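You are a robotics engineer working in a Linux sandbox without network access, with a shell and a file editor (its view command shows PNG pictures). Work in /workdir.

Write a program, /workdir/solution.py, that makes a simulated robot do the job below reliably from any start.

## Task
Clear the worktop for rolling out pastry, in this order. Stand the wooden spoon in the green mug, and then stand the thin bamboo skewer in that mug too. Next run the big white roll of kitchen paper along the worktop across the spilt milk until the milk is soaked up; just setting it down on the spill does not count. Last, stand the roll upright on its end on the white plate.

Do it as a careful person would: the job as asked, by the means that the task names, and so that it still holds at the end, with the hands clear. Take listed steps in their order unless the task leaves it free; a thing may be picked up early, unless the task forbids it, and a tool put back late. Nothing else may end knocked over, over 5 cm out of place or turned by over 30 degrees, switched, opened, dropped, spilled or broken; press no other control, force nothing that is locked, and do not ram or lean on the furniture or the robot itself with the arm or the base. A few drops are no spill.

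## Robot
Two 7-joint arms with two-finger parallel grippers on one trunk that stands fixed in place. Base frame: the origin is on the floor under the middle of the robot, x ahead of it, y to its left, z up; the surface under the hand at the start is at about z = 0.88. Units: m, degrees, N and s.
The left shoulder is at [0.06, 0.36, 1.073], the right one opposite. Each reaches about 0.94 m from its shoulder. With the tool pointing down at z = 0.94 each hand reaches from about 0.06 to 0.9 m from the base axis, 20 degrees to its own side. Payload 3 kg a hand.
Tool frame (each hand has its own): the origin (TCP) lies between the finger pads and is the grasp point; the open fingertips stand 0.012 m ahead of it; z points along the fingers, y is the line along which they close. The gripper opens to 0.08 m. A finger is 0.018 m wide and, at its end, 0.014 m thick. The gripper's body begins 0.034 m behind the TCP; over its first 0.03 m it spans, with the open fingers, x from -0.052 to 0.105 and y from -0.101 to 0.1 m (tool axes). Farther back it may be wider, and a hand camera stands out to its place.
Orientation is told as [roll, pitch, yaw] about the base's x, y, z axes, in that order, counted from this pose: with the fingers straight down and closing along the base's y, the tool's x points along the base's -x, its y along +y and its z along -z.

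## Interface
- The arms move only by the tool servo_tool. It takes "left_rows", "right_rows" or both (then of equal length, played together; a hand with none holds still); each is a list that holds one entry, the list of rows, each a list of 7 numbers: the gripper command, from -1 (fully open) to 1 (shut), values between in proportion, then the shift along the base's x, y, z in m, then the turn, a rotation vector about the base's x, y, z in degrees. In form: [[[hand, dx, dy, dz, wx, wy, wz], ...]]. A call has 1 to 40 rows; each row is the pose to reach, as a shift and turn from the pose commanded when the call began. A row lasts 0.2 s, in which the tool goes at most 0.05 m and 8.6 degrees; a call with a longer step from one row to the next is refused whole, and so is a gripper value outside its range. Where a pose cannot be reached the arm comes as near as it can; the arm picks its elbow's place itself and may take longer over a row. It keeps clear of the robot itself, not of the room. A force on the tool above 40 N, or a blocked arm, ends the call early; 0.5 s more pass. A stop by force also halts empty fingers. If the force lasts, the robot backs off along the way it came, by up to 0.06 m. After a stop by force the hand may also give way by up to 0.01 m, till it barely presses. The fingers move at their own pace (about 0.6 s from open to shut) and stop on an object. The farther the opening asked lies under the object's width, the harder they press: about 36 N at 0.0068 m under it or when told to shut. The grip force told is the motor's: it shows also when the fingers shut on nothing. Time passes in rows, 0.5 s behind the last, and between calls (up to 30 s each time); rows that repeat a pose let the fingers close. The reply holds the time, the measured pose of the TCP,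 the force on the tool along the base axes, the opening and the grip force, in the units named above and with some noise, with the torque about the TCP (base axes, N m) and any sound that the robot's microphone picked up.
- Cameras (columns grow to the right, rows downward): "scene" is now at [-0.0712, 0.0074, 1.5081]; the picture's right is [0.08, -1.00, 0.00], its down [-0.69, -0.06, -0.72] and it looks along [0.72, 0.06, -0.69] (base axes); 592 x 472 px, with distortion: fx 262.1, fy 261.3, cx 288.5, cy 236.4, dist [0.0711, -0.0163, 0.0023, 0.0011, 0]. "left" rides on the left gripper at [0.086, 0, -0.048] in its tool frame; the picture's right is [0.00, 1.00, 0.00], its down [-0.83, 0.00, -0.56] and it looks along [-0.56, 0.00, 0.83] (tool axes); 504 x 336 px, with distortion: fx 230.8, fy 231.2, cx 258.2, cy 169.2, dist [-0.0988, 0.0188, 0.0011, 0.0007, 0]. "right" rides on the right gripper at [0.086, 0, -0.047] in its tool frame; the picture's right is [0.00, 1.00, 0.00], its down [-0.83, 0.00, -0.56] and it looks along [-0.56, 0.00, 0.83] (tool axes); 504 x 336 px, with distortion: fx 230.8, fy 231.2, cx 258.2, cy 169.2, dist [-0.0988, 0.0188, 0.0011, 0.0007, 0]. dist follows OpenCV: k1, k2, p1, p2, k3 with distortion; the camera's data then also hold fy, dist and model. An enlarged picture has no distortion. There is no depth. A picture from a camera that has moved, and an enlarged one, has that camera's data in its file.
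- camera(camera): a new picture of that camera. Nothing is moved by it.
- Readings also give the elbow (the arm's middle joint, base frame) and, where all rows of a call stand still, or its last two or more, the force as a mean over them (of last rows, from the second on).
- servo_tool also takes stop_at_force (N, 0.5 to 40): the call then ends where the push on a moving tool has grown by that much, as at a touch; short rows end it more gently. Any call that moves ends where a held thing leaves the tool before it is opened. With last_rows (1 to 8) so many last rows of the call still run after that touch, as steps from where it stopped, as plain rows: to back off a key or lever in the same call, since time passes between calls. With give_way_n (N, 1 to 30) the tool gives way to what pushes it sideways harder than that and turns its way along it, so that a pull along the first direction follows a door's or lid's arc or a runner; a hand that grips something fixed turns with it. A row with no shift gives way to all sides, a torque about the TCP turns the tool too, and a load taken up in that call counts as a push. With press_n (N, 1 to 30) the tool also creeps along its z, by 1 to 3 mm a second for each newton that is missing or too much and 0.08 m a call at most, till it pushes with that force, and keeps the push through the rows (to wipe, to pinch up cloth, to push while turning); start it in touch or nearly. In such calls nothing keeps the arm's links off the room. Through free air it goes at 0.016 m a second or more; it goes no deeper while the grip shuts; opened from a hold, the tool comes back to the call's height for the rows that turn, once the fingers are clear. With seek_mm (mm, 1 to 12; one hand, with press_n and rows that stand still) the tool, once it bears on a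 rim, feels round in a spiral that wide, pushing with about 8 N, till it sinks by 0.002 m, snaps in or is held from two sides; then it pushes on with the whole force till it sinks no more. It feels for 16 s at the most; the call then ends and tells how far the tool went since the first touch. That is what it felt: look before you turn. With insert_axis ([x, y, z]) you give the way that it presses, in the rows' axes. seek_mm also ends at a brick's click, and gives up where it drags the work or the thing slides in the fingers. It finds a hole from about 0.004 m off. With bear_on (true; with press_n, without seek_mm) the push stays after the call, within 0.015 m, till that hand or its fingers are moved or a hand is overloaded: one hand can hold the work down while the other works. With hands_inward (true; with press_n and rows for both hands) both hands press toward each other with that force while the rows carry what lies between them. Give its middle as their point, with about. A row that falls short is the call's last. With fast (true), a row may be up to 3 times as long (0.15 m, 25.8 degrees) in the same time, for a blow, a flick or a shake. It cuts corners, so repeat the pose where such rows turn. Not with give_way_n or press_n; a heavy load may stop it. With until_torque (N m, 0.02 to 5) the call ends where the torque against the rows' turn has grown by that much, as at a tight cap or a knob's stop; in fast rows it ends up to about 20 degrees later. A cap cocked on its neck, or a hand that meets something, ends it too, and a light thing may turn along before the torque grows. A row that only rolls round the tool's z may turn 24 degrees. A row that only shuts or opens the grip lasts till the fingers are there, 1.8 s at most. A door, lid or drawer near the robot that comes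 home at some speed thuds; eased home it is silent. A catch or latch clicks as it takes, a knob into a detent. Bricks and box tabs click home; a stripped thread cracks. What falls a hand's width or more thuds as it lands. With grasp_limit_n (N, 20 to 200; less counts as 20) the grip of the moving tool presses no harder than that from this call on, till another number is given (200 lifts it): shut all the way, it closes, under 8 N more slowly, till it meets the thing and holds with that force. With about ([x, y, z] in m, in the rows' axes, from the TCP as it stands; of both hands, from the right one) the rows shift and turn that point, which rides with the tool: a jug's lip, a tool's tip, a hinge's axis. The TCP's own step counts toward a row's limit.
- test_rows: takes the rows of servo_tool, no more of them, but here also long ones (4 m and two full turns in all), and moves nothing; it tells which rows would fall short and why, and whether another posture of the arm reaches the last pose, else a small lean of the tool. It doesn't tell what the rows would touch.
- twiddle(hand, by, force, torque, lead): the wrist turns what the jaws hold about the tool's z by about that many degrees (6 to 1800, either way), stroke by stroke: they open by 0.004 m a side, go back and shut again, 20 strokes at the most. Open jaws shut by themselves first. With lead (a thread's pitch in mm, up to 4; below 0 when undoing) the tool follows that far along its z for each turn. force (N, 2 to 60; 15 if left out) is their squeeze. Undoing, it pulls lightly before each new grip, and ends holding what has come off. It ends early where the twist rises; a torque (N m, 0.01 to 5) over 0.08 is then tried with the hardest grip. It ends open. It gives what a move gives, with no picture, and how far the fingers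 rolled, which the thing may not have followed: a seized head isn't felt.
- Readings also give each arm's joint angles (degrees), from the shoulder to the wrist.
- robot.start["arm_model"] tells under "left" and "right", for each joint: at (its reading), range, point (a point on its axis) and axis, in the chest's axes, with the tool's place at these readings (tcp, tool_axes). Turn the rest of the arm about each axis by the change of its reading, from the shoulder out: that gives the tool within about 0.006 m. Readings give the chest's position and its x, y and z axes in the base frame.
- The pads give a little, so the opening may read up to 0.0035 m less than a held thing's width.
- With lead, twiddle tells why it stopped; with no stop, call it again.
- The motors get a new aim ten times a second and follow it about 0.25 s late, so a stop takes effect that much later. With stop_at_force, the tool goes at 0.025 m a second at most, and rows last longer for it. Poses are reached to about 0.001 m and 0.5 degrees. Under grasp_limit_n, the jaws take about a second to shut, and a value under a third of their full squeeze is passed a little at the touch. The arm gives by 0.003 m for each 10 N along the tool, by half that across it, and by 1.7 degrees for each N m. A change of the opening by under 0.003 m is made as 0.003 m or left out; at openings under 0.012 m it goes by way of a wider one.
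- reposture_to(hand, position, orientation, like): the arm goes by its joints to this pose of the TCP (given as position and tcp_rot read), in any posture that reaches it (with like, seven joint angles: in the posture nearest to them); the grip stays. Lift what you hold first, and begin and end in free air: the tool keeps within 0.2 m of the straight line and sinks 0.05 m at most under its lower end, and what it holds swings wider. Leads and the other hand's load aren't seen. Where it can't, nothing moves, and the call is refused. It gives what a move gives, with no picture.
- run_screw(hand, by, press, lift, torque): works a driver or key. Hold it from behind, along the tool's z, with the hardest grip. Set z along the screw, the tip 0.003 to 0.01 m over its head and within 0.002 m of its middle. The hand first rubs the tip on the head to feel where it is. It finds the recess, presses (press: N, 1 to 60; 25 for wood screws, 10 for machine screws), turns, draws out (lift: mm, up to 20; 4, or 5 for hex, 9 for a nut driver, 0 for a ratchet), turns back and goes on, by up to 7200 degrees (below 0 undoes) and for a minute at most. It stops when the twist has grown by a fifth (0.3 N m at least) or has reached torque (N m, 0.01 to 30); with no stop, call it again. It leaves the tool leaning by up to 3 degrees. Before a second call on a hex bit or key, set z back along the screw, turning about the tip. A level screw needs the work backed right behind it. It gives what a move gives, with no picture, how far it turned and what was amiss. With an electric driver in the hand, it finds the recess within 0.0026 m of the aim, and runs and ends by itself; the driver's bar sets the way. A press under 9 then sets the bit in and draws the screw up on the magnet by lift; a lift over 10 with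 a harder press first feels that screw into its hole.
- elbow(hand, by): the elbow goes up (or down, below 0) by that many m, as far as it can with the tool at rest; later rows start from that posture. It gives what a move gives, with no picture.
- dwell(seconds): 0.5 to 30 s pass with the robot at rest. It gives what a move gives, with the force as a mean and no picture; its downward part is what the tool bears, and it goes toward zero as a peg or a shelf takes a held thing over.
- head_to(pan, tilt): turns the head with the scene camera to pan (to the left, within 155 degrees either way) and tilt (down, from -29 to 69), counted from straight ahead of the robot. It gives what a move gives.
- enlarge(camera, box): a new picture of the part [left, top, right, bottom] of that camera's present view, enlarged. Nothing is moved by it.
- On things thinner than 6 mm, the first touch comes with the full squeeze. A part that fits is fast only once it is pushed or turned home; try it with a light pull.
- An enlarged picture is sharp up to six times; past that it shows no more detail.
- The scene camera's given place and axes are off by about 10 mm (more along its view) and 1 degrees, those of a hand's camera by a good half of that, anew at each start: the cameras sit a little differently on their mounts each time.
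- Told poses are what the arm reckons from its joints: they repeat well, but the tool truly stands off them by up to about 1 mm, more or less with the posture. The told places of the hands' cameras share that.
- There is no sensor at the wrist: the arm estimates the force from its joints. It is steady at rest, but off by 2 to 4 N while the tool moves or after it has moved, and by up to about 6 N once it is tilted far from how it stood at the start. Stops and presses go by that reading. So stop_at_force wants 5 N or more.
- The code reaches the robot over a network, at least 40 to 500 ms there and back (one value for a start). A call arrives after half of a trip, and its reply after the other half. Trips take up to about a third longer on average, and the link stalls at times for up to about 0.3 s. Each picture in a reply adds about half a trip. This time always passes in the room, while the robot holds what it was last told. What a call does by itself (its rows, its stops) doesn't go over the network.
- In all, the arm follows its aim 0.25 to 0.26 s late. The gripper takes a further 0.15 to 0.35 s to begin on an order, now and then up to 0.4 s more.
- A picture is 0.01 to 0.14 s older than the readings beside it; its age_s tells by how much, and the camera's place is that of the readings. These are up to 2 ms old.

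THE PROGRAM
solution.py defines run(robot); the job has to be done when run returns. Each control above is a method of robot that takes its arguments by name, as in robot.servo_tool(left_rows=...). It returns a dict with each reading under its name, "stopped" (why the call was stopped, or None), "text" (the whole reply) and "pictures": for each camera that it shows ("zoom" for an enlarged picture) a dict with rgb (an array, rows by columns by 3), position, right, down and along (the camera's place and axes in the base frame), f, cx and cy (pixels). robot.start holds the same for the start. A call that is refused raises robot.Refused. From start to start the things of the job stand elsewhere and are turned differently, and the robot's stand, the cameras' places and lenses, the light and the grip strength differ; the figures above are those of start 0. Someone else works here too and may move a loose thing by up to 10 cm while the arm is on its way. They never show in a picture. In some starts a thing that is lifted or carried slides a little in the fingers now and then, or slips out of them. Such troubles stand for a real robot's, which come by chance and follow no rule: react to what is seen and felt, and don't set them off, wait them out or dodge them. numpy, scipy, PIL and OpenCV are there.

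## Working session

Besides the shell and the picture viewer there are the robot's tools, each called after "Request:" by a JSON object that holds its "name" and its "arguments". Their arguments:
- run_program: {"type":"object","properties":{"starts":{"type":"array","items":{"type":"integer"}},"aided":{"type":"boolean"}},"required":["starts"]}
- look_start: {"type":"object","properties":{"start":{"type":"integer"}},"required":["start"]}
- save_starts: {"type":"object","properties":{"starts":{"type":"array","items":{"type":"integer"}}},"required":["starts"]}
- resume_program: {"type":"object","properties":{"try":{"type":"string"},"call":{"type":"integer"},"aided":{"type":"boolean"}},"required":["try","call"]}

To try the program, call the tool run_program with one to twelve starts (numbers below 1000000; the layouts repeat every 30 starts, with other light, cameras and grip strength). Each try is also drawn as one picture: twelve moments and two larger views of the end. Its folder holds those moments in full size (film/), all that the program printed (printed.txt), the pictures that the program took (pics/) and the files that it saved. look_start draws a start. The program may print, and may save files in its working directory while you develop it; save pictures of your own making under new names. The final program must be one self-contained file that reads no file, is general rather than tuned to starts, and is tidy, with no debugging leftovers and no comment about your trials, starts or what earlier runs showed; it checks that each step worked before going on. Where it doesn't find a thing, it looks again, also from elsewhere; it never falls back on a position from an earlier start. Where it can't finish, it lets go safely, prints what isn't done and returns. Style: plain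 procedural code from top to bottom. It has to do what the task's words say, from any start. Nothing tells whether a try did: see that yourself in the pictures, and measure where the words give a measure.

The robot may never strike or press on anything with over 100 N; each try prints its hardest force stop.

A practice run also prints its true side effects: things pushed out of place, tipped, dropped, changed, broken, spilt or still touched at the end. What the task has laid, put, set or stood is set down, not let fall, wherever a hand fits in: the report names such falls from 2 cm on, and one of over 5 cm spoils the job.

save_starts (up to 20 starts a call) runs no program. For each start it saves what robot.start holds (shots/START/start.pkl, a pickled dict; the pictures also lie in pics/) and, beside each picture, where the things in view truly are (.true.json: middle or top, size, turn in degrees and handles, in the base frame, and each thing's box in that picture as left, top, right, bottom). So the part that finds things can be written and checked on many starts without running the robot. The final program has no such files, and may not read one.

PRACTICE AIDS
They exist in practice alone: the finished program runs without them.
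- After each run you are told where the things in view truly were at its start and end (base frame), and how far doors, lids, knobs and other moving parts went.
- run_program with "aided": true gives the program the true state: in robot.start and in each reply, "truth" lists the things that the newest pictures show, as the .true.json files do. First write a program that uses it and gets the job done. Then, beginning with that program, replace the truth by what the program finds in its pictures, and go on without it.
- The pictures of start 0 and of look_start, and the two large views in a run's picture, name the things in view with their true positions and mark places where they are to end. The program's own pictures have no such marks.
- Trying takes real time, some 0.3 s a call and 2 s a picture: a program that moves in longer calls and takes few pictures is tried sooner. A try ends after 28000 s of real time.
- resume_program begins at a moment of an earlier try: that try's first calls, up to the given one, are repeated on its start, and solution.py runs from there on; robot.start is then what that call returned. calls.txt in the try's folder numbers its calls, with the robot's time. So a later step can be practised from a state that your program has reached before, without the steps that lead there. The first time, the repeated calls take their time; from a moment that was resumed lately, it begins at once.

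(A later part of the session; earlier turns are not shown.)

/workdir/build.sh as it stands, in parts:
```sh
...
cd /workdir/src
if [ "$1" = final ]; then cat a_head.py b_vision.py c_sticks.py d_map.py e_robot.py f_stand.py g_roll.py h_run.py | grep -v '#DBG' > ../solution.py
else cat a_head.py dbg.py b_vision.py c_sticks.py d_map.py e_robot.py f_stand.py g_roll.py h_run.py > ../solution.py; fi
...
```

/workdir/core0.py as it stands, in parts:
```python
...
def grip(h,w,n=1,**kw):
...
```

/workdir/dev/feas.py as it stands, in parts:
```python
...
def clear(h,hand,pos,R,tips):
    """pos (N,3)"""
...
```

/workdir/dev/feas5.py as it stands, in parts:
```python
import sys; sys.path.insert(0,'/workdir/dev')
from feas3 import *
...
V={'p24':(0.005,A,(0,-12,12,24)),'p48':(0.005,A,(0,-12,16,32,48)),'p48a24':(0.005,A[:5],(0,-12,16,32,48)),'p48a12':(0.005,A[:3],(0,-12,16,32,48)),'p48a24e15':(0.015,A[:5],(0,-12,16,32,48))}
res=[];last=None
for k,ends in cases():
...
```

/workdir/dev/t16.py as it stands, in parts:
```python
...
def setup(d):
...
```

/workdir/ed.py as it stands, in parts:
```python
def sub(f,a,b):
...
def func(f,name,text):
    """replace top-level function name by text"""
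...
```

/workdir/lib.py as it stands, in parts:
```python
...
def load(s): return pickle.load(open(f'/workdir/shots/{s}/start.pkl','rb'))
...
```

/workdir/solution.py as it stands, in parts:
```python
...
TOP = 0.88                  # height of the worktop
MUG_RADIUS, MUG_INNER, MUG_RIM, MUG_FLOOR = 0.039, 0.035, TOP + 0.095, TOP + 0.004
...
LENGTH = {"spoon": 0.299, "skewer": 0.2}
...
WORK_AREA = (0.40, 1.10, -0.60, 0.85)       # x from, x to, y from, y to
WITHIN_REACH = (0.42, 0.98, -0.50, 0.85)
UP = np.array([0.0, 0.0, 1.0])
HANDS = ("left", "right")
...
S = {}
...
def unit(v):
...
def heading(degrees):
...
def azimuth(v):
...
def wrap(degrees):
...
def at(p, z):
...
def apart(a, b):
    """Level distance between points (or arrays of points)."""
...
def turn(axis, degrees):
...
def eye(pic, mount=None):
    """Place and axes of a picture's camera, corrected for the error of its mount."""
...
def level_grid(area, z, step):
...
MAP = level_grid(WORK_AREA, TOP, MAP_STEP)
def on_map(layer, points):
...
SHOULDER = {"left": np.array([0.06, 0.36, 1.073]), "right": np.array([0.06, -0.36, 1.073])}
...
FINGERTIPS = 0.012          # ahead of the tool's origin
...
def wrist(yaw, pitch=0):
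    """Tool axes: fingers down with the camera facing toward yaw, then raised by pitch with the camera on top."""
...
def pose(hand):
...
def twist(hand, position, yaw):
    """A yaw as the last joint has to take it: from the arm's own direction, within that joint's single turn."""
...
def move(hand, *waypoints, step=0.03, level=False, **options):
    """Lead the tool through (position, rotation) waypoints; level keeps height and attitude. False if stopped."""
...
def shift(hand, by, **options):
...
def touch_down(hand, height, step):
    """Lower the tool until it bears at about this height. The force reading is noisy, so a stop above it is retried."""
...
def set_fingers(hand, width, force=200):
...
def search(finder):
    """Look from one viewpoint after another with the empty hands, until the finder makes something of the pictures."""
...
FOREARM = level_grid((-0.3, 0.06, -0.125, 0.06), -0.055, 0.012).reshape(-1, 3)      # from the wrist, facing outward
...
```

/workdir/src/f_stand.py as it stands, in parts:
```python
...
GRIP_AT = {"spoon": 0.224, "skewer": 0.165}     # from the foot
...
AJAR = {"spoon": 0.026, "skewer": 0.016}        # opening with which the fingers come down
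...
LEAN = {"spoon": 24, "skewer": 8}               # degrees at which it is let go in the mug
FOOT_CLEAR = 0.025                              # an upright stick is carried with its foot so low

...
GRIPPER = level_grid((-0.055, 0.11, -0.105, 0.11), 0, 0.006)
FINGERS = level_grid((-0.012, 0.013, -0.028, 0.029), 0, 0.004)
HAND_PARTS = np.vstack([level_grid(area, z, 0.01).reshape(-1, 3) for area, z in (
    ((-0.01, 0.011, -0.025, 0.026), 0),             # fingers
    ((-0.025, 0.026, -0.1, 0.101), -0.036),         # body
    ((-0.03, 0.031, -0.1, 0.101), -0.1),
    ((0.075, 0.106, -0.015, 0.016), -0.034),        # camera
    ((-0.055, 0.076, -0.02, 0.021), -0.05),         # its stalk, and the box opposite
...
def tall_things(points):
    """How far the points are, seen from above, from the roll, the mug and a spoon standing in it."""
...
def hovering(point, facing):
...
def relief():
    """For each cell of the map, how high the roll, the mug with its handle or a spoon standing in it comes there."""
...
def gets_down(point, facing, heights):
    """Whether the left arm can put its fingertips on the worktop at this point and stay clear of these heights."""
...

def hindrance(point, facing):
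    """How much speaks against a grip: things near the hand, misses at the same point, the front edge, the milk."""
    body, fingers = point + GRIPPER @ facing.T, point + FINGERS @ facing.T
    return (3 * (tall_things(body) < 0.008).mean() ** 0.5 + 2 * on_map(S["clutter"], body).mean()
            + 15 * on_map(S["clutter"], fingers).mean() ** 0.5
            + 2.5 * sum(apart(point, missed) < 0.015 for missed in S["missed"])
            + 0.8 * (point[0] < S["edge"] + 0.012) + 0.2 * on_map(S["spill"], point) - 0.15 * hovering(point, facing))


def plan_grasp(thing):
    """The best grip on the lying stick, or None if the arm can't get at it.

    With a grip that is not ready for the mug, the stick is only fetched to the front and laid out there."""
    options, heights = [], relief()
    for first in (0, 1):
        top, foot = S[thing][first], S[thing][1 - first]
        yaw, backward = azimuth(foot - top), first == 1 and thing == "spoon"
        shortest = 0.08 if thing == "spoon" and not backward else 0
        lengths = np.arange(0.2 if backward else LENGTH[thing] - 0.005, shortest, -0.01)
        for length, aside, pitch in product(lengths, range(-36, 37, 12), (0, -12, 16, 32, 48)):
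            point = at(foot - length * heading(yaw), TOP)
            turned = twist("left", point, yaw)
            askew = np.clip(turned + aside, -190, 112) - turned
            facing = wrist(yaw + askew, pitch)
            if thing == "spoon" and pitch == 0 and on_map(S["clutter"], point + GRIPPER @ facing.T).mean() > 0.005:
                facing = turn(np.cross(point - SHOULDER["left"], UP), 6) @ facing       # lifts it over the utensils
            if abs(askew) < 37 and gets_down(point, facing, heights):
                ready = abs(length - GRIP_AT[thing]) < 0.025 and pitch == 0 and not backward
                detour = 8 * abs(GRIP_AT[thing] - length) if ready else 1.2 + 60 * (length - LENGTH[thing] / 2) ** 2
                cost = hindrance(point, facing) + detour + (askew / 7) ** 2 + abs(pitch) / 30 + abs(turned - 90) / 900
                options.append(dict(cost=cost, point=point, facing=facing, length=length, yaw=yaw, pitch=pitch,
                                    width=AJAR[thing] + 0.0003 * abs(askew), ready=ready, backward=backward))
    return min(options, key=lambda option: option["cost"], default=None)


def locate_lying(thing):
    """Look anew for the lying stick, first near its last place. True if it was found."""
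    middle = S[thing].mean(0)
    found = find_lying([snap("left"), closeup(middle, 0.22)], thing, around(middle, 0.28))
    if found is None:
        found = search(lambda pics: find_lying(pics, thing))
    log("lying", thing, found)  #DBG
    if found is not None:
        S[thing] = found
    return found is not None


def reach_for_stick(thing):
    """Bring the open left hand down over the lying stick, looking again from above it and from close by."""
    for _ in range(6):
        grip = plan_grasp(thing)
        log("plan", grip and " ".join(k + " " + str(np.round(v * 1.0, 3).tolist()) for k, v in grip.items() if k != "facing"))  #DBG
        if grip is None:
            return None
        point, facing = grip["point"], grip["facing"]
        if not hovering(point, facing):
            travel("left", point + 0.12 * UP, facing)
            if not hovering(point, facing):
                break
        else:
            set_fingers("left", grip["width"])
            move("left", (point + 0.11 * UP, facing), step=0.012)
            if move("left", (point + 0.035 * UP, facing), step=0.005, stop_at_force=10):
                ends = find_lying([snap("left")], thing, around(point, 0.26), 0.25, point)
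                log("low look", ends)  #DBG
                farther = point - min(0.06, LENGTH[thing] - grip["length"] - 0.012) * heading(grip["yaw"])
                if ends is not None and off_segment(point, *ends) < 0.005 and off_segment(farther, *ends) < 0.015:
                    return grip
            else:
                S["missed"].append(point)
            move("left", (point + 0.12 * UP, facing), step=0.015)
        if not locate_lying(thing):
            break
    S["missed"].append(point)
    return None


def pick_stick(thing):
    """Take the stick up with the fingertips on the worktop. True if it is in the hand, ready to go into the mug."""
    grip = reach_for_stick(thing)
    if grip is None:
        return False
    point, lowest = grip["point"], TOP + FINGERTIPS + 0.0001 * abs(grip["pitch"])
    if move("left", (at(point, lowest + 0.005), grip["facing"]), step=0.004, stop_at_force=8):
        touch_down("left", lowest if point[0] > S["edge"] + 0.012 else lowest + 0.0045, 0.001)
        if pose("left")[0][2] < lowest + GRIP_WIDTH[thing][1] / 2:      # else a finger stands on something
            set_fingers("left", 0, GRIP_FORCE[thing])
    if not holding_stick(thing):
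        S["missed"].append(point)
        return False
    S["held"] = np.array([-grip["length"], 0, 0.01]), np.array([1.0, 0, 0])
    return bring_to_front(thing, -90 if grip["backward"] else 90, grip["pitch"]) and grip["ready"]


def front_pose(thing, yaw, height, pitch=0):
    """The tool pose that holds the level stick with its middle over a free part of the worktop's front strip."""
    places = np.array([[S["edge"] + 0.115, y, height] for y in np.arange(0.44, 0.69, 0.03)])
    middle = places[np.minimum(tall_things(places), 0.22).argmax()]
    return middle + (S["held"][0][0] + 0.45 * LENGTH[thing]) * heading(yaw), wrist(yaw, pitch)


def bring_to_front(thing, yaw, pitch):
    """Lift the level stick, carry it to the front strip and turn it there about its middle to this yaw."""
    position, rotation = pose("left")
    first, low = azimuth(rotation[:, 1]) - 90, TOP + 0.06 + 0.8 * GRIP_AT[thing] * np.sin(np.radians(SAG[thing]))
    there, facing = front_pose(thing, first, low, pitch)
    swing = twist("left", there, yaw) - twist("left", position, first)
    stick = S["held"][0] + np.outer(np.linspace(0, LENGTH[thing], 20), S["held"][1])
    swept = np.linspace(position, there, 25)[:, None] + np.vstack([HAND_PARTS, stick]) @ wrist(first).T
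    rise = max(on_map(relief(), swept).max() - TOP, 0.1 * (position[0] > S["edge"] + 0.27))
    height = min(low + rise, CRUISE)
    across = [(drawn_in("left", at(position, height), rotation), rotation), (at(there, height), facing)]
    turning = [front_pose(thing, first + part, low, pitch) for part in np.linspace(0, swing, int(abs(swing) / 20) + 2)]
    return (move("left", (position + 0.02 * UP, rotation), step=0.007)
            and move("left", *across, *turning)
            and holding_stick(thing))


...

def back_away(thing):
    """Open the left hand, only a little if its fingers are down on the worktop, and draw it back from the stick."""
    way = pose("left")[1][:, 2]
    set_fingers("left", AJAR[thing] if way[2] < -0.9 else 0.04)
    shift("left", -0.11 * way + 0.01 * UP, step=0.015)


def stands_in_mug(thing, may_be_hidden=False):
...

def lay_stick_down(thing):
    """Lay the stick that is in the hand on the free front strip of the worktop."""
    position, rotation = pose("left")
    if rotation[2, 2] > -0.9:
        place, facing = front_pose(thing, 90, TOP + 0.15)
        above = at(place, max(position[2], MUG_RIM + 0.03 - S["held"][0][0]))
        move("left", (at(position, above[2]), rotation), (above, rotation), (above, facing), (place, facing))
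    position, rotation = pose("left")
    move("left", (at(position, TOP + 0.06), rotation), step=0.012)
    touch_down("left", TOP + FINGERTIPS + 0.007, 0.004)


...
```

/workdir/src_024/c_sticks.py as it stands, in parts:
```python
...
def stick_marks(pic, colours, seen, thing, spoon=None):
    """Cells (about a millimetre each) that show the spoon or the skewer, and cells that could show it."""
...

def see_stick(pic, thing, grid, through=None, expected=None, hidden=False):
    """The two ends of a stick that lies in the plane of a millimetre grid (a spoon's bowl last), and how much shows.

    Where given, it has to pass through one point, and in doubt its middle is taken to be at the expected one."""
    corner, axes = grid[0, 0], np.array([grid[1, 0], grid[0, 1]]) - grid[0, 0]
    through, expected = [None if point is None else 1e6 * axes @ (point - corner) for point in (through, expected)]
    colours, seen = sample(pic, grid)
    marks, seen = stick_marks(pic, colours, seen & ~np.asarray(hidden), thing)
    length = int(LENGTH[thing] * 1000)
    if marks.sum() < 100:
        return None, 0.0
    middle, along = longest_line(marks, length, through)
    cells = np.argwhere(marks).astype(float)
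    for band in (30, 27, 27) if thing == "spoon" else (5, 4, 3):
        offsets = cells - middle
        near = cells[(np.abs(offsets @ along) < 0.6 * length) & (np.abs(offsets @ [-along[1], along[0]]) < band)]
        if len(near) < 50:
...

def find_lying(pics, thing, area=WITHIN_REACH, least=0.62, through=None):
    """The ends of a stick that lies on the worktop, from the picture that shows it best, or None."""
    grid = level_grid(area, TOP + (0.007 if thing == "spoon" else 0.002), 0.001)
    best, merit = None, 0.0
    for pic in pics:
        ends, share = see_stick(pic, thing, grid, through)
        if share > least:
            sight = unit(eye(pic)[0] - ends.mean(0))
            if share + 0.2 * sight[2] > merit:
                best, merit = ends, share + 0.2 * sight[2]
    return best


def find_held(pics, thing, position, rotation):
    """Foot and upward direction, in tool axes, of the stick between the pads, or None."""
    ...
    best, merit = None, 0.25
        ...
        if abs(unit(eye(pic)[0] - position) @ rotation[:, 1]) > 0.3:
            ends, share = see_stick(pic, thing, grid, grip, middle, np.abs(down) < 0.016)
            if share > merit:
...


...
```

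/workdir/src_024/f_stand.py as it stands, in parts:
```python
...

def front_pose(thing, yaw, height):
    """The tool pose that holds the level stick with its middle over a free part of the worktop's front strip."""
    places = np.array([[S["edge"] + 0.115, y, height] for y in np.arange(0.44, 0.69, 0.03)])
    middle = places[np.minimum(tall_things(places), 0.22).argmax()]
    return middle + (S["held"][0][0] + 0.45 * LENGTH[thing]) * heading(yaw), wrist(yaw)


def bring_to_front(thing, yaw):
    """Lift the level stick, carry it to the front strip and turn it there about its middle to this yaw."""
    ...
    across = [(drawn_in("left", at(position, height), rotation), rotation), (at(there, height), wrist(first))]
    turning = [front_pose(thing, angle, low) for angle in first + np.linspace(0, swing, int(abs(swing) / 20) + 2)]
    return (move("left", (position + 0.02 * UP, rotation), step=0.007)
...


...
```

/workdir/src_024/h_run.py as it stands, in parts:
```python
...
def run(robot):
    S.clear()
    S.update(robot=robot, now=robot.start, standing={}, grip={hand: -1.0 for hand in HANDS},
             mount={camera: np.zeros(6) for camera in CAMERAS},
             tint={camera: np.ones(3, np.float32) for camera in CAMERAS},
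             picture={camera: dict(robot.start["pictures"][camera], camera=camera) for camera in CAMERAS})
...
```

```bash
cd /workdir && cat > /tmp/e.py <<'EOF'
import sys; sys.path.insert(0,'/workdir')
from ed import *
F='f_stand.py'
func(F,'hindrance','''
def hindrance(point, facing):
    """How much speaks against a grip: things near the hand, misses with a like grip, the front edge, the milk."""
    body, fingers = point + GRIPPER @ facing.T, point + FINGERS @ facing.T
    misses = sum(1.5 + 1.5 * np.allclose(facing, missed["facing"], atol=0.1)
                 for missed in S["missed"] if apart(point, missed["point"]) < 0.015)
    return (3 * (tall_things(body) < 0.008).mean() ** 0.5 + 2 * on_map(S["clutter"], body).mean()
            + 15 * on_map(S["clutter"], fingers).mean() ** 0.5 + misses
            + 0.8 * (point[0] < S["edge"] + 0.012) + 0.2 * on_map(S["spill"], point) - 0.15 * hovering(point, facing))
''')
func(F,'plan_grasp','''
def plan_grasp(thing):
    """The best grip on the lying stick, or None. In tight or far places the hand is tilted or turned askew.

    With a grip that is not ready for the mug, the stick is only moved to where it can be taken better."""
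    options, heights = [], relief()
    for first in (0, 1):
        top, foot = S[thing][first], S[thing][1 - first]
        yaw, backward = azimuth(foot - top), first == 1 and thing == "spoon"
        shortest = 0.08 if thing == "spoon" and not backward else 0
        lengths = np.arange(0.2 if backward else LENGTH[thing] - 0.005, shortest, -0.01)
        for length, aside, pitch in product(lengths, range(-36, 37, 12), (0, -12, 16, 32, 48)):
            point = at(foot - length * heading(yaw), TOP)
            turned = twist("left", point, yaw)
            askew = wrap(np.clip(twist("left", point, yaw + aside), *(TWIST + max(0, pitch) / 2)) - turned)
            facing = wrist(yaw + askew, pitch)
            if thing == "spoon" and pitch == 0 and on_map(S["clutter"], point + GRIPPER @ facing.T).mean() > 0.005:
                facing = turn(np.cross(point - SHOULDER["left"], UP), 6) @ facing       # lifts it over the utensils
            in_view = pitch <= 0 or length < LENGTH[thing] - 0.06
            if in_view and abs(askew) < 37 and gets_down(point, facing, heights):
                ready = abs(length - GRIP_AT[thing]) < 0.025 and pitch == 0 and not backward
                detour = 8 * abs(GRIP_AT[thing] - length) if ready else 1.2 + 60 * (length - LENGTH[thing] / 2) ** 2
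                awkward = min((askew / 7) ** 2, abs(askew) / 6) + abs(pitch) / 30 + abs(turned - 90) / 900
                options.append(dict(cost=hindrance(point, facing) + detour + awkward, point=point, facing=facing,
                                    length=length, yaw=yaw, pitch=pitch, askew=askew, ready=ready, backward=backward))
    return min(options, key=lambda option: option["cost"], default=None)
''')
sub(F,'FOOT_CLEAR = 0.025 ','TWIST = np.array([-190, 112])                   # what the last joint allows with the fingers down\nFOOT_CLEAR = 0.025 ')
sub(F,'set_fingers("left", grip["width"])','set_fingers("left", AJAR[thing] + 0.0003 * abs(grip["askew"]))')
s=open('src/'+F).read(); s=s.replace('S["missed"].append(point)','S["missed"].append(grip)'); open('src/'+F,'w').write(s)
sub(F,'TOP + FINGERTIPS + 0.0001 * abs(grip["pitch"])','TOP + FINGERTIPS + min(0.003, abs(grip["pitch"]) / 7000)')
sub(F,'''    return bring_to_front(thing, -90 if grip["backward"] else 90, grip["pitch"]) and grip["ready"]
''','''    if grip["pitch"] != 0:
        draw_out()
        return False
    return bring_to_front(thing, -90 if grip["backward"] else 90) and grip["ready"]


def draw_out():
    """Draw the gripped stick along its own line toward the open part of the worktop, as far as there is room."""
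    (position, rotation), heights = pose("left"), relief()
    way = unit(at(rotation[:, 0], 0))
    way *= np.sign(way @ ([S["edge"], 0.45, 0] - position))
    goal = at(position, TOP)
    for _ in range(13):
        if goal[0] > S["edge"] + 0.03 and gets_down(goal + 0.01 * way, rotation, heights):
            goal = goal + 0.01 * way
    move("left", (position + 0.015 * UP, rotation), (at(goal, position[2] + 0.015), rotation), step=0.01)
''')
func(F,'front_pose','''
def front_pose(thing, yaw, height):
    """The tool pose that holds the level stick with its middle over a free part of the worktop's front strip."""
    places = np.array([[S["edge"] + 0.115, y, height] for y in np.arange(0.44, 0.69, 0.03)])
    middle = places[np.minimum(tall_things(places), 0.22).argmax()]
    return middle + (S["held"][0][0] + 0.45 * LENGTH[thing]) * heading(yaw), wrist(yaw)
''')
sub(F,'def bring_to_front(thing, yaw, pitch):','def bring_to_front(thing, yaw):')
sub(F,'there, facing = front_pose(thing, first, low, pitch)','there, facing = front_pose(thing, first, low)')
sub(F,'''    turning = [front_pose(thing, first + part, low, pitch) for part in np.linspace(0, swing, int(abs(swing) / 20) + 2)]''','''    turning = [front_pose(thing, angle, low) for angle in first + np.linspace(0, swing, int(abs(swing) / 20) + 2)]''')
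sub(F,'np.vstack([HAND_PARTS, stick]) @ wrist(first).T','np.vstack([HAND_PARTS, stick]) @ rotation.T')
func(F,'back_away','''
def back_away(thing):
    """Open the left hand, only a little if its fingers are down on the worktop, and draw it back from the stick."""
    position, rotation = pose("left")
    set_fingers("left", AJAR[thing] if position[2] < TOP + 0.05 or rotation[2, 2] < -0.9 else 0.04)
    shift("left", -0.11 * rotation[:, 2] + 0.01 * UP, step=0.015)
''')
func(F,'lay_stick_down','''
def lay_stick_down(thing, raised):
    """Lay down the stick that is in the hand; one that has been raised goes to the free front strip of the worktop."""
    position, rotation = pose("left")
    if raised:
        place, facing = front_pose(thing, 90, TOP + 0.15)
        above = at(place, max(position[2], MUG_RIM + 0.03 - S["held"][0][0]))
        move("left", (at(position, above[2]), rotation), (above, rotation), (above, facing), (place, facing))
    position, rotation = pose("left")
    move("left", (at(position, min(position[2], TOP + 0.06)), rotation), step=0.012)
    touch_down("left", TOP + FINGERTIPS + 0.007, 0.004)
''')
sub(F,'            lay_stick_down(thing)\n','            lay_stick_down(thing, picked)\n')

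C='c_sticks.py'
sub(C,'''    marks, seen = stick_marks(pic, colours, seen & ~np.asarray(hidden), thing)
''','''    marks, seen = stick_marks(pic, colours, seen, thing)
    seen = seen & ~hidden
''')
sub(C,'def see_stick(pic, thing, grid, through=None, expected=None, hidden=False):','def see_stick(pic, thing, grid, hidden, through=None, expected=None):')
sub(C,'''    Where given, it has to pass through one point, and in doubt its middle is taken to be at the expected one."""''','''    It need not show in hidden cells. Where given, it has to pass through one point, and in doubt its middle is
    taken to be at the expected one."""''')
sub(C,'see_stick(pic, thing, grid, grip, middle, np.abs(down) < 0.016)','see_stick(pic, thing, grid, np.abs(down) < 0.016, grip, middle)')
func(C,'find_lying','''
def find_lying(pics, thing, area=WITHIN_REACH, least=0.62, through=None):
    """The ends of a stick that lies on the worktop, from the picture that shows it best, or None."""
    grid = level_grid(area, TOP + (0.007 if thing == "spoon" else 0.002), 0.001)
    sunk = S["milk"] & (thing == "skewer")      # its thin half does not show in the milk
    best, merit = None, 0.0
    for pic in pics:
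        ends, share = see_stick(pic, thing, grid, on_map(sunk, grid), through)
        if ends is not None and ends[:, 0].mean() > S["edge"] - 0.01:
            sight = unit(eye(pic)[0] - ends.mean(0))
            if share > least * (1 - on_map(sunk, np.linspace(*ends, 20)).mean() / 2) and share + 0.2 * sight[2] > merit:
                best, merit = ends, share + 0.2 * sight[2]
    return best
''')
sub('h_run.py','''standing={}, grip={hand: -1.0 for hand in HANDS},
''','''standing={}, grip={hand: -1.0 for hand in HANDS},
             edge=WORK_AREA[0], milk=np.zeros(MAP.shape[:2], bool),
''')
EOF
python3 /tmp/e.py && ./build.sh && awk 'length>120' src/*.py | grep -v "DBG\|log(" | head; python3 dev/cmp_plan.py; sed -i 's/^res=\[\];last=None/res=[];last=None;V={}/' dev/feas5.py; python3 dev/feas5.py 2>&1 | tail -5; cat > dev/t22.py <<'EOF'
import sys,glob,pickle,numpy as np
sys.path.insert(0,'/workdir'); sys.path.insert(0,'/workdir/dev')
import solution as X
from t16 import setup,pic
from solution import *
L=pickle.load(open('dev/layouts.pkl','rb'))
d='/workdir/runs/033_start3'; pics=setup(d); S.update(milk=L[3]['milk'],edge=L[3]['edge'])
names=[f.split('/')[-1][:3] for f in sorted(glob.glob(d+'/pics/*.png'))]
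for n in names[-34:]:
    p=pic(d,n,pics); e=find_lying([p],'skewer')
    g=level_grid(WITHIN_REACH,TOP+.002,.001)
    print(n,p['camera'],None if e is None else (e.mean(0)[:2].round(3).tolist(),round(azimuth(e[1]-e[0]))),round(see_stick(p,'skewer',g,on_map(S['milk'],g))[1],2),end=' | ')
EOF
python3 dev/t22.py
```

```text
1361 ../solution.py
14 spoon 1 old 0.150 b1 r0 new 0.160 b1 r0 p0 cost 1.24 mug 0.344 0.334
21 spoon 2 old 0.144 b0 r0 new 0.224 b0 r1 p0 cost 0.37 mug 0.227 0.171
158 2 [153. 154.] 0.3721059523544304 0.4362888540000007
1 {'cost': 3.35, 'point': [0.718, 0.148, 0.88], 'length': 0.195, 'yaw': -56.0, 'pitch': -12.0, 'askew': 0.0, 'ready': 0.0, 'backward': 0.0}
12 None
20 {'cost': 4.219, 'point': [0.761, 0.201, 0.88], 'length': 0.005, 'yaw': 113.0, 'pitch': 32.0, 'askew': 0.0, 'ready': 0.0, 'backward': 0.0}
18 None
3 {'cost': 0.342, 'point': [0.693, 0.132, 0.88], 'length': 0.165, 'yaw': -58.0, 'pitch': 0.0, 'askew': 0.0, 'ready': 1.0, 'backward': 0.0}
060 scene None 0.0 | 061 right None 0.0 | 069 scene None -0.26 | 070 left None -0.07 | 071 right None 0.0 | 072 scene None 0.0 | 079 left ([0.6, 0.326], 79) 1.0 | 080 scene ([0.599, 0.325], 79) 1.0 | 085 left ([0.598, 0.322], 79) 0.85 | 093 scene None -0.26 | 095 right None 0.0 | 096 scene ([0.796, 0.429], -153) 1.0 | 107 scene ([0.728, 0.074], 122) 0.62 | 108 left ([0.728, 0.075], 122) 0.47 | 109 right None 0.0 | 110 scene ([0.729, 0.074], 122) 0.6 | 111 left ([0.728, 0.075], 122) 0.43 | 112 right None 0.0 | 113 left ([0.728, 0.075], 122) 0.45 | 114 scene None -0.17 | 115 scene None -0.22 | 116 scene ([0.727, 0.078], 121) 0.52 | 117 left ([0.728, 0.075], 122) 0.47 | 118 right None 0.0 | 121 left ([0.732, 0.069], 122) 0.43 | 123 left ([0.729, 0.074], 122) 0.55 | 127 left ([0.729, 0.074], 122) 0.49 | 132 left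 None 0.21 | 137 left None 0.48 | 140 right None 0.0 | 142 right None 0.31 | 146 right ([0.728, 0.075], 122) 0.53 | 151 right None 0.33 | 155 right None 0.04 | 
```

```bash
cd /workdir && cat > /tmp/k.py <<'EOF'
import sys,pickle; sys.path.insert(0,'/workdir')
from solution import *
L=pickle.load(open('dev/layouts.pkl','rb'))
k,mid,a=12,(0.762,0.114),-53
S.clear(); S.update(L[k]); away=unit(turn(UP,-42)@at(S['mug']-SHOULDER['left'],0))
S['standing']={'spoon':np.array([at(-0.028*away,0.884),at(0.13*away,1.136)])}
h=relief(); point=at(mid,TOP)-0.095*heading(a); print(point,S['mug'],S['roll'],twist('left',point,127))
for yaw in (122,115,103):
  for pitch in (32,48):
    facing=wrist(yaw,pitch); position=point+0.014*UP; outward=turn(UP,azimuth(point-SHOULDER['left']))
    arm=position+HAND_PARTS@facing.T; bad=arm[:,2]<=on_map(h,arm)
    f=position+FOREARM@outward.T-0.207*facing[:,2]
    print(yaw,pitch,bad.sum(),HAND_PARTS[bad][:4].round(3).tolist(),(f[:,2]<=on_map(h,f)).sum())
EOF
python3 /tmp/k.py; cat > dev/t23.py <<'EOF'
import sys,glob,pickle,numpy as np,re
sys.path.insert(0,'/workdir')
from solution import *
from multiprocessing import Pool
L=pickle.load(open('dev/layouts.pkl','rb'))
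def one(f):
    s=int(re.search(r'start(\d+)',f).group(1))
    pics,mug,mount,tint=pickle.load(open(f,'rb'))[:4]
    S.clear(); S.update(L[s%30]); S.update(mount=mount,tint=tint)
    out=[]
    g=level_grid(WITHIN_REACH,TOP+.002,.001)
    for p in pics:
        e,sh=see_stick(p,'skewer',g,on_map(S['milk'],g))
        if e is not None: out.append((round(sh/(1-on_map(S['milk'],np.linspace(*e,20)).mean()/2),2),round(sh,2),p['camera'],e.mean(0)[:2].round(2).tolist()))
    return max(out,default=(0,)),f.split('/')[1]
fs=[sorted(glob.glob(d+'/stand_skewer_*.pkl'))[0] for d in sorted(glob.glob('runs/0[12]*_start*')) if glob.glob(d+'/stand_skewer_*.pkl')]
with Pool(4) as P: r=P.map(one,fs)
r.sort(reverse=True); print(len(r)); [print(x) for x in r[:8]]; print([x for x in r if len(x[0])>1 and x[0][0]!=x[0][1]][:5])
EOF
python3 dev/t23.py
```

```text
[0.7048 0.1899 0.88  ] [0.7771 0.1933 0.975 ] [ 0.6077 -0.0475  1.11  ] 141.7799676654774
122 32 10 [[0.015, -0.08, -0.036], [0.015, -0.07, -0.036], [0.015, -0.06, -0.036], [0.015, -0.05, -0.036]] 0
122 48 0 [] 0
115 32 16 [[0.005, -0.08, -0.036], [0.005, -0.07, -0.036], [0.005, -0.06, -0.036], [0.015, -0.09, -0.036]] 0
115 48 5 [[0.025, -0.09, -0.036], [0.025, -0.08, -0.036], [0.025, -0.07, -0.036], [0.025, -0.06, -0.036]] 0
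103 32 27 [[-0.005, -0.09, -0.036], [-0.005, -0.08, -0.036], [-0.005, -0.07, -0.036], [-0.005, -0.06, -0.036]] 0
103 48 21 [[-0.005, -0.08, -0.036], [-0.005, -0.07, -0.036], [0.005, -0.09, -0.036], [0.005, -0.08, -0.036]] 0
100
((np.float64(1.0), np.float64(1.0), 'left', [0.93, -0.06]), '016_start93')
((np.float64(1.0), np.float64(1.0), 'left', [0.93, -0.08]), '014_start74')
((np.float64(1.0), np.float64(1.0), 'left', [0.92, -0.03]), '021_start128')
((np.float64(1.0), np.float64(1.0), 'left', [0.91, -0.04]), '013_start61')
((np.float64(1.0), np.float64(1.0), 'left', [0.9, -0.08]), '015_start87')
((np.float64(1.0), np.float64(1.0), 'left', [0.89, -0.0]), '012_start61')
((np.float64(1.0), np.float64(1.0), 'left', [0.88, -0.06]), '020_start115')
((np.float64(1.0), np.float64(1.0), 'left', [0.87, -0.08]), '020_start114')
[((np.float64(0.93), np.float64(0.84), 'left', [0.63, 0.28]), '012_start62')]
```

```bash
cd /workdir && ls && wc -l src/*.py final_024.py solution.py && cat build.sh && cat dev/dropnear.py
```

```text
__pycache__
build.sh
core0.py
dev
e1.py
e2.py
e3.py
e4.py
e5.py
e6.py
e7.py
ed.py
ev
final_024.py
kin.py
lg
lib.py
mont.py
pics
runs
shots
sm
solution.py
src
src_020
src_024
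start0
tab.py
    56 src/a_head.py
   251 src/b_vision.py
   133 src/c_sticks.py
    84 src/d_map.py
    12 src/dbg.py
   222 src/e_robot.py
   365 src/f_stand.py
   200 src/g_roll.py
    38 src/h_run.py
  1268 final_024.py
  1361 solution.py
  3990 total
#!/bin/bash
cd /workdir/src
if [ "$1" = final ]; then cat a_head.py b_vision.py c_sticks.py d_map.py e_robot.py f_stand.py g_roll.py h_run.py | grep -v '#DBG' > ../solution.py
else cat a_head.py dbg.py b_vision.py c_sticks.py d_map.py e_robot.py f_stand.py g_roll.py h_run.py > ../solution.py; fi
python3 -m py_compile ../solution.py && wc -l ../solution.py


_over = bring_over_mug
DROPS_OF = {"skewer": 3, "spoon": 0}
def bring_over_mug(thing):
    S.setdefault("rng", np.random.default_rng(int(S["mug"][0] * 1e6)))
    S.setdefault("left_to_drop", dict(DROPS_OF))
    if S["left_to_drop"][thing] > 0:
        S["left_to_drop"][thing] -= 1
        rng, yaw = S["rng"], approach_yaw(thing)
        spot = at(S["mug"] + rng.uniform(0.065, 0.11) * heading(yaw + rng.uniform(-40, 60)), TOP + rng.uniform(0.01, 0.05))
        foot = held_foot()
        near = foot + max(0, apart(foot, S["mug"]) - 0.13) * unit(at(S["mug"] - foot, 0))
        if move("left", stick_pose(near, yaw), stick_pose(at(near, TOP + 0.11), yaw), stick_pose(at(spot, TOP + 0.11), yaw)):
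            move("left", stick_pose(spot, yaw, rng.uniform(-8, 8)), step=0.005, stop_at_force=6)
            log("LET GO at", spot)
            set_fingers("left", 0.05)
            shift("left", -0.05 * pose("left")[1][:, 2], step=0.015)
        return False
    return _over(thing)

def soak_up_milk():
    return False
```

```bash
cd /workdir && cat src/a_head.py src/b_vision.py
```

```text
"""Clear the worktop: spoon and skewer into the mug, mop up the milk with the roll, stand the roll on the plate."""
from itertools import product

import cv2
import numpy as np
from scipy.spatial.transform import Rotation

# Sizes of the things (m).
TOP = 0.88                  # height of the worktop
MUG_RADIUS, MUG_INNER, MUG_RIM, MUG_FLOOR = 0.039, 0.035, TOP + 0.095, TOP + 0.004
ROLL_RADIUS, ROLL_CORE, ROLL_HEIGHT = 0.056, 0.021, 0.23
PLATE_RADIUS, PLATE_RIM, PLATE_WELL = 0.099, TOP + 0.02, TOP + 0.006
LENGTH = {"spoon": 0.299, "skewer": 0.2}
SHAFT = 0.0085              # half the width of the spoon's handle, with its blur in a picture
WORK_AREA = (0.40, 1.10, -0.60, 0.85)       # x from, x to, y from, y to
WITHIN_REACH = (0.42, 0.98, -0.50, 0.85)

UP = np.array([0.0, 0.0, 1.0])
HANDS = ("left", "right")
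CAMERAS = ("left", "right", "scene")

# What the program has learnt in this run: readings, camera errors, where things were last seen.
S = {}


# ---------------------------------------------------------------- geometry

def unit(v):
    return np.asarray(v, float) / max(np.linalg.norm(v), 1e-9)


def heading(degrees):
    return np.array([np.cos(np.radians(degrees)), np.sin(np.radians(degrees)), 0.0])


def azimuth(v):
    return float(np.degrees(np.arctan2(v[1], v[0])))


def wrap(degrees):
    return (degrees + 180) % 360 - 180


def at(p, z):
    return np.array([p[0], p[1], z])


def apart(a, b):
    """Level distance between points (or arrays of points)."""
    return np.linalg.norm(np.asarray(a)[..., :2] - np.asarray(b)[..., :2], axis=-1)


def turn(axis, degrees):
    return Rotation.from_rotvec(unit(axis) * np.radians(degrees)).as_matrix()


# ---------------------------------------------------------------- pictures

def eye(pic, mount=None):
    """Place and axes of a picture's camera, corrected for the error of its mount."""
    mount = S["mount"][pic["camera"]] if mount is None else mount
    axes = np.array([pic["right"], pic["down"], pic["along"]])
    return pic["position"] + mount[:3] @ axes, Rotation.from_rotvec(mount[3:]).as_matrix() @ axes


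def project(pic, points):
    origin, axes = eye(pic)
    d = (np.asarray(points, float) - origin) @ axes.T
    depth = np.maximum(d[..., 2], 1e-3)
    x, y = d[..., 0] / depth, d[..., 1] / depth
    r2 = x * x + y * y
    if pic.get("dist") is not None:
        k1, k2, p1, p2, k3 = pic["dist"]
        s = 1 + r2 * (k1 + r2 * (k2 + r2 * k3))
        x, y = x * s + 2 * p1 * x * y + p2 * (r2 + 2 * x * x), y * s + p1 * (r2 + 2 * y * y) + 2 * p2 * x * y
    uv = np.stack([pic["cx"] + pic["f"] * x, pic["cy"] + pic.get("fy", pic["f"]) * y], -1)
    return np.where(r2[..., None] > 3.2, -99.0, uv)


def sample(pic, grid):
    """White-balanced colours that a picture shows at a grid of points, and which of the points are in view."""
    uv = project(pic, grid).astype(np.float32)
    height, width = pic["rgb"].shape[:2]
    seen = (uv[..., 0] > 1) & (uv[..., 0] < width - 2) & (uv[..., 1] > 1) & (uv[..., 1] < height - 2)
    colours = cv2.remap(pic["rgb"].astype(np.float32), uv[..., 0], uv[..., 1], cv2.INTER_LINEAR,
                        borderMode=cv2.BORDER_REPLICATE)
    return colours / S["tint"][pic["camera"]], seen


def level_grid(area, z, step):
    x, y = np.meshgrid(np.arange(area[0], area[1], step), np.arange(area[2], area[3], step), indexing="ij")
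    return np.stack([x, y, np.full_like(x, z)], -1)


def around(p, reach):
    return p[0] - reach, p[0] + reach, p[1] - reach, p[1] + reach


def blur(image, sigma):
    return cv2.GaussianBlur(image.astype(np.float32), (0, 0), sigma)


def disc(radius):
    return cv2.getStructuringElement(cv2.MORPH_ELLIPSE, (2 * radius + 1, 2 * radius + 1))


def grow(mask, radius):
    return cv2.dilate(mask.astype(np.uint8), disc(radius)) > 0


def opened(image, radius):
    return cv2.morphologyEx(image.astype(np.float32), cv2.MORPH_OPEN, disc(radius))


def darkness(pic):
    """Grey level of the bare worktop in a picture."""
    if "dark" not in pic:
        colours, seen = sample(pic, level_grid((0.6, 0.95, -0.5, 0.7), TOP, 0.008))
        pic["dark"] = float(np.percentile(colours.mean(2)[seen], 35)) if seen.sum() > 300 else 25.0
    return float(np.clip(pic["dark"], 10, 45))


def is_wood(colours):
    r, g, b = np.moveaxis(colours, -1, 0)
    return (r > 1.5 * b + 4) & (r > 45) & (r - g > 0.55 * (g - b)) & (r - g < 1.9 * (g - b))


def is_green(colours):
    r, g, b = np.moveaxis(colours, -1, 0)
    return (g > 1.5 * r + 3) & (g > 1.3 * b + 3)


# ---------------------------------------------------------------- calibration

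def balance_white(pics):
    """Take each camera's colour cast from the white things in the middle of the worktop."""
    grid = level_grid((0.58, 0.85, -0.45, 0.3), TOP, 0.004)
    for camera in CAMERAS:
        white = [np.zeros((0, 3))]
        for pic in pics:
            if pic["camera"] == camera:
                colours, seen = sample(pic, grid)
                grey = colours.mean(2)
                white.append(colours[seen & (grey > 4 * darkness(pic)) & (colours.max(2) < 245)
                                     & (np.ptp(colours, axis=2) < 0.3 * grey)])
        white = np.vstack(white)
        if len(white) > 100:
            S["tint"][camera] = np.median(white / white.mean(1, keepdims=True), 0).astype(np.float32)


def marbling(pic, grid):
    """The pattern of the bare worktop as a picture shows it, and where it shows it."""
    colours, seen = sample(pic, grid)
    grey = blur(colours.mean(2), 0.8)
    origin = eye(pic)[0]
    seen &= ((grid - origin) ** 2).sum(2) / (origin[2] - TOP) / pic["f"] < 0.006
    bare = seen & ~grow(seen & (grey > 1.9 * darkness(pic) + 9), 3)
    level = np.log(grey + 8)
    detail = level - blur(level * bare, 5) / np.maximum(blur(bare, 5), 1e-3)
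    return (np.clip(detail, -0.2, 0.2) * bare).astype(np.float32), bare


def peak_offset(before, peak, after):
    return 0.5 * (before - after) / np.minimum(before - 2 * peak + after, -1e-9)


def match_marbling(pics, span):
    """Pairs of sight lines, in their cameras' axes, that meet at the same patch of the worktop."""
    step, half = 0.002, 20
    grid = level_grid(np.array([0.52, 1.03, -0.53, 0.78]) + span * step * np.array([-1, 1, -1, 1]), TOP, step)
    pattern, bare = zip(*[marbling(pic, grid) for pic in pics])
    cover = [cv2.blur(b.astype(np.float32), (2 * half, 2 * half)) > 0.75 for b in bare]
    wide = half + span
    patches = [(r, c) for r in range(wide, grid.shape[0] - wide, half) for c in range(wide, grid.shape[1] - wide, half)]
    pairs = []
    for i, j in zip(*np.tril_indices(len(pics), -1)):
        here, there = [], []
        for r, c in patches:
            if not (cover[i][r, c] and cover[j][r, c]) or pics[i]["camera"] == pics[j]["camera"] == "scene":
                continue
            fit = cv2.matchTemplate(pattern[j][r - wide:r + wide, c - wide:c + wide],
                                    pattern[i][r - half:r + half, c - half:c + half], cv2.TM_CCOEFF_NORMED)
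            u, v = np.unravel_index(fit.argmax(), fit.shape)
            if fit[u, v] > 0.5 and 0 < u < 2 * span and 0 < v < 2 * span:
                cells = [u - span + peak_offset(*fit[u - 1:u + 2, v]), v - span + peak_offset(*fit[u, v - 1:v + 2]), 0]
                here.append(grid[r, c])
                there.append(grid[r, c] + step * np.array(cells))
        if here:
            pairs.append([(pic, (np.array(points) - eye(pic)[0]) @ eye(pic)[1].T)
                          for pic, points in ((pics[i], here), (pics[j], there))])
    return pairs


def mismatch(pairs, mounts):
    """By how much the matched sight lines miss each other on the worktop, with these mount errors."""
    misses = []
    for pair in pairs:
        hits = []
        for pic, lines in pair:
            origin, axes = eye(pic, mounts.reshape(3, 6)[CAMERAS.index(pic["camera"])])
            rays = lines @ axes
            hits.append(origin[:2] + rays[:, :2] * (TOP - origin[2]) / rays[:, 2:])
        misses.append(hits[0] - hits[1])
    return np.vstack(misses)


def calibrate(pics):
    """Find how the cameras sit on their mounts, so that all pictures agree about the worktop's pattern."""
    spread = np.concatenate([np.repeat([0.006, 0.011], 3) * (1.8 if c == "scene" else 1) for c in CAMERAS])
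    for span, slack in ((55, 0.012), (14, 0.003), (5, 0.0012)):
        pairs = match_marbling(pics, span)
        if not pairs:
            return False
        mounts = np.concatenate([S["mount"][c] for c in CAMERAS])
        for scale in (4 * slack, 2 * slack, slack, slack):
            miss = mismatch(pairs, mounts)
            weight = np.repeat(1 / (1 + (miss ** 2).sum(1) / scale ** 2), 2) / 0.002 ** 2
            slope = np.stack([(mismatch(pairs, mounts + 1e-5 * k) - miss).ravel() / 1e-5 for k in np.eye(18)], 1)
            mounts = mounts - np.linalg.solve(slope.T @ (slope * weight[:, None]) + np.diag(spread ** -2),
                                              slope.T @ (weight * miss.ravel()) + mounts / spread ** 2)
        S["mount"] = dict(zip(CAMERAS, mounts.reshape(3, 6)))
    agreeing = np.linalg.norm(mismatch(pairs, mounts), axis=1) < 0.002
    cameras = np.vstack([[(a["camera"], b["camera"])] * len(lines) for (a, lines), (b, _) in pairs])
    return all((agreeing & (cameras == camera).any(1)).sum() > 40 for camera in CAMERAS)


# ---------------------------------------------------------------- round things

def ring_votes(colours, seen, radius, step):
    """For each cell, the share of a circle round it along which the picture turns darker outward."""
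    level = blur(np.log(colours.mean(2) + 10), 1)
    slopes = np.array(np.gradient(level)) * ~grow(~seen, 2)
    slopes /= np.maximum(np.hypot(*slopes), 0.06)
    n = int(radius / step) + 3
    offsets = np.mgrid[-n:n + 1, -n:n + 1].astype(np.float32)
    distance = np.maximum(np.hypot(*offsets), 1e-6)
    ring = np.exp(-(distance - radius / step) ** 2 / 2)
    return -sum(cv2.filter2D(slopes[k], -1, (ring * offsets[k] / distance / ring.sum()).astype(np.float32),
                             borderType=cv2.BORDER_CONSTANT) for k in (0, 1))


def fit_circle(pic, centre, radius, sign):
    """Centre of the level circle whose edge lies near this one (sign 1: bright inside), and how much of it shows."""
    spokes = np.array([heading(a) for a in range(0, 360, 5)])
    steps = np.arange(-0.008, 0.0081, 0.0005)
    for _ in range(2):
        colours, seen = sample(pic, centre + spokes[:, None] * (radius + steps)[None, :, None])
        grey = cv2.GaussianBlur(colours.mean(2), (9, 1), 1.6)
        fall = sign * (grey[:, :-6] - grey[:, 6:])
        best = fall.argmax(1)
        rows = np.arange(len(spokes))
        contrast = fall[rows, best] / (grey[rows, best] + grey[rows, best + 6] + 10)
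        clear = (seen.all(1) & (contrast > 0.15) & (best > 0) & (best < fall.shape[1] - 1)) * 1.0
        offset = steps[best + 3]
        model = np.c_[spokes[:, :2], np.ones(len(spokes))]
        fit = np.zeros(3)
        for slack in (0.005, 0.003, 0.002, 0.001, 0.001):
            weight = clear / (1 + ((offset - model @ fit) / slack) ** 2) ** 2
            fit = np.linalg.solve(model.T @ (model * weight[:, None]) + np.diag([0.05, 0.05, 3]),
                                  model.T @ (weight * offset))
        centre = centre + at(fit, 0)
    return centre, float((clear * (np.abs(offset - model @ fit) < 0.0015)).mean()) * (abs(fit[2]) < 0.003)


def see_round(pic, thing, z, area):
    """Where one picture shows the mug's rim, the roll's top or the plate's rim at height z, and how surely."""
    step = 0.002
    grid = level_grid(area, z, step)
    colours, seen = sample(pic, grid)
    bright = (seen & (colours.mean(2) > 2.5 * darkness(pic)) & (np.ptp(colours, axis=2) < 0.35 * colours.mean(2))) * 1.0
    if thing == "mug":
        radius, sign = MUG_RADIUS, 1
        votes = ring_votes(colours, seen, radius, step) * np.clip(blur(is_green(colours) & seen, 15) / 0.015, 0, 1)
    elif thing == "roll":
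        radius, sign = ROLL_CORE, -1
        votes = -ring_votes(colours, seen, radius, step) * np.clip(blur(bright, 18) / 0.6, 0, 1)
    else:
        radius, sign = PLATE_RADIUS, 1
        votes = ring_votes(colours, seen, radius, step) * np.clip(blur(bright, 25) / 0.7, 0, 1)
    fits = [(grid[0, 0], 0.0)]
    for _ in range(5):
        peak = np.unravel_index(votes.argmax(), votes.shape)
        if votes[peak] > 0.2:
            fits.append(fit_circle(pic, grid[peak], radius, sign))
        votes[apart(grid, grid[peak]) < 0.012] = 0
    return max(fits, key=lambda fit: fit[1])


def find_round(pics, thing, z, area=WORK_AREA, rises=(0,)):
    """The centre on which the pictures agree best, at height z or higher by one of the rises, or None."""
    places, weights = [], []
    for pic in pics:
        centre, share = see_round(pic, thing, z, area)
        if share > 0.45:
            sight = eye(pic)[0] - centre
            places.append(centre + np.outer(rises, sight / sight[2]))
            weights.append(share ** 3 * (sight[2] / (sight @ sight)) ** 0.7)
    if not places:
        return None
    places, weights = np.stack(places, 1), np.array(weights)
    gaps = apart(places[:, :, None], places[:, None])
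    support = np.exp(-(gaps / 0.008) ** 2) @ weights * (1 - 2 * np.abs(rises))[:, None]
    rise, best = np.unravel_index(support.argmax(), support.shape)
    chosen = gaps[rise, best] < 0.008
    return np.average(places[rise, chosen], axis=0, weights=weights[chosen])
```

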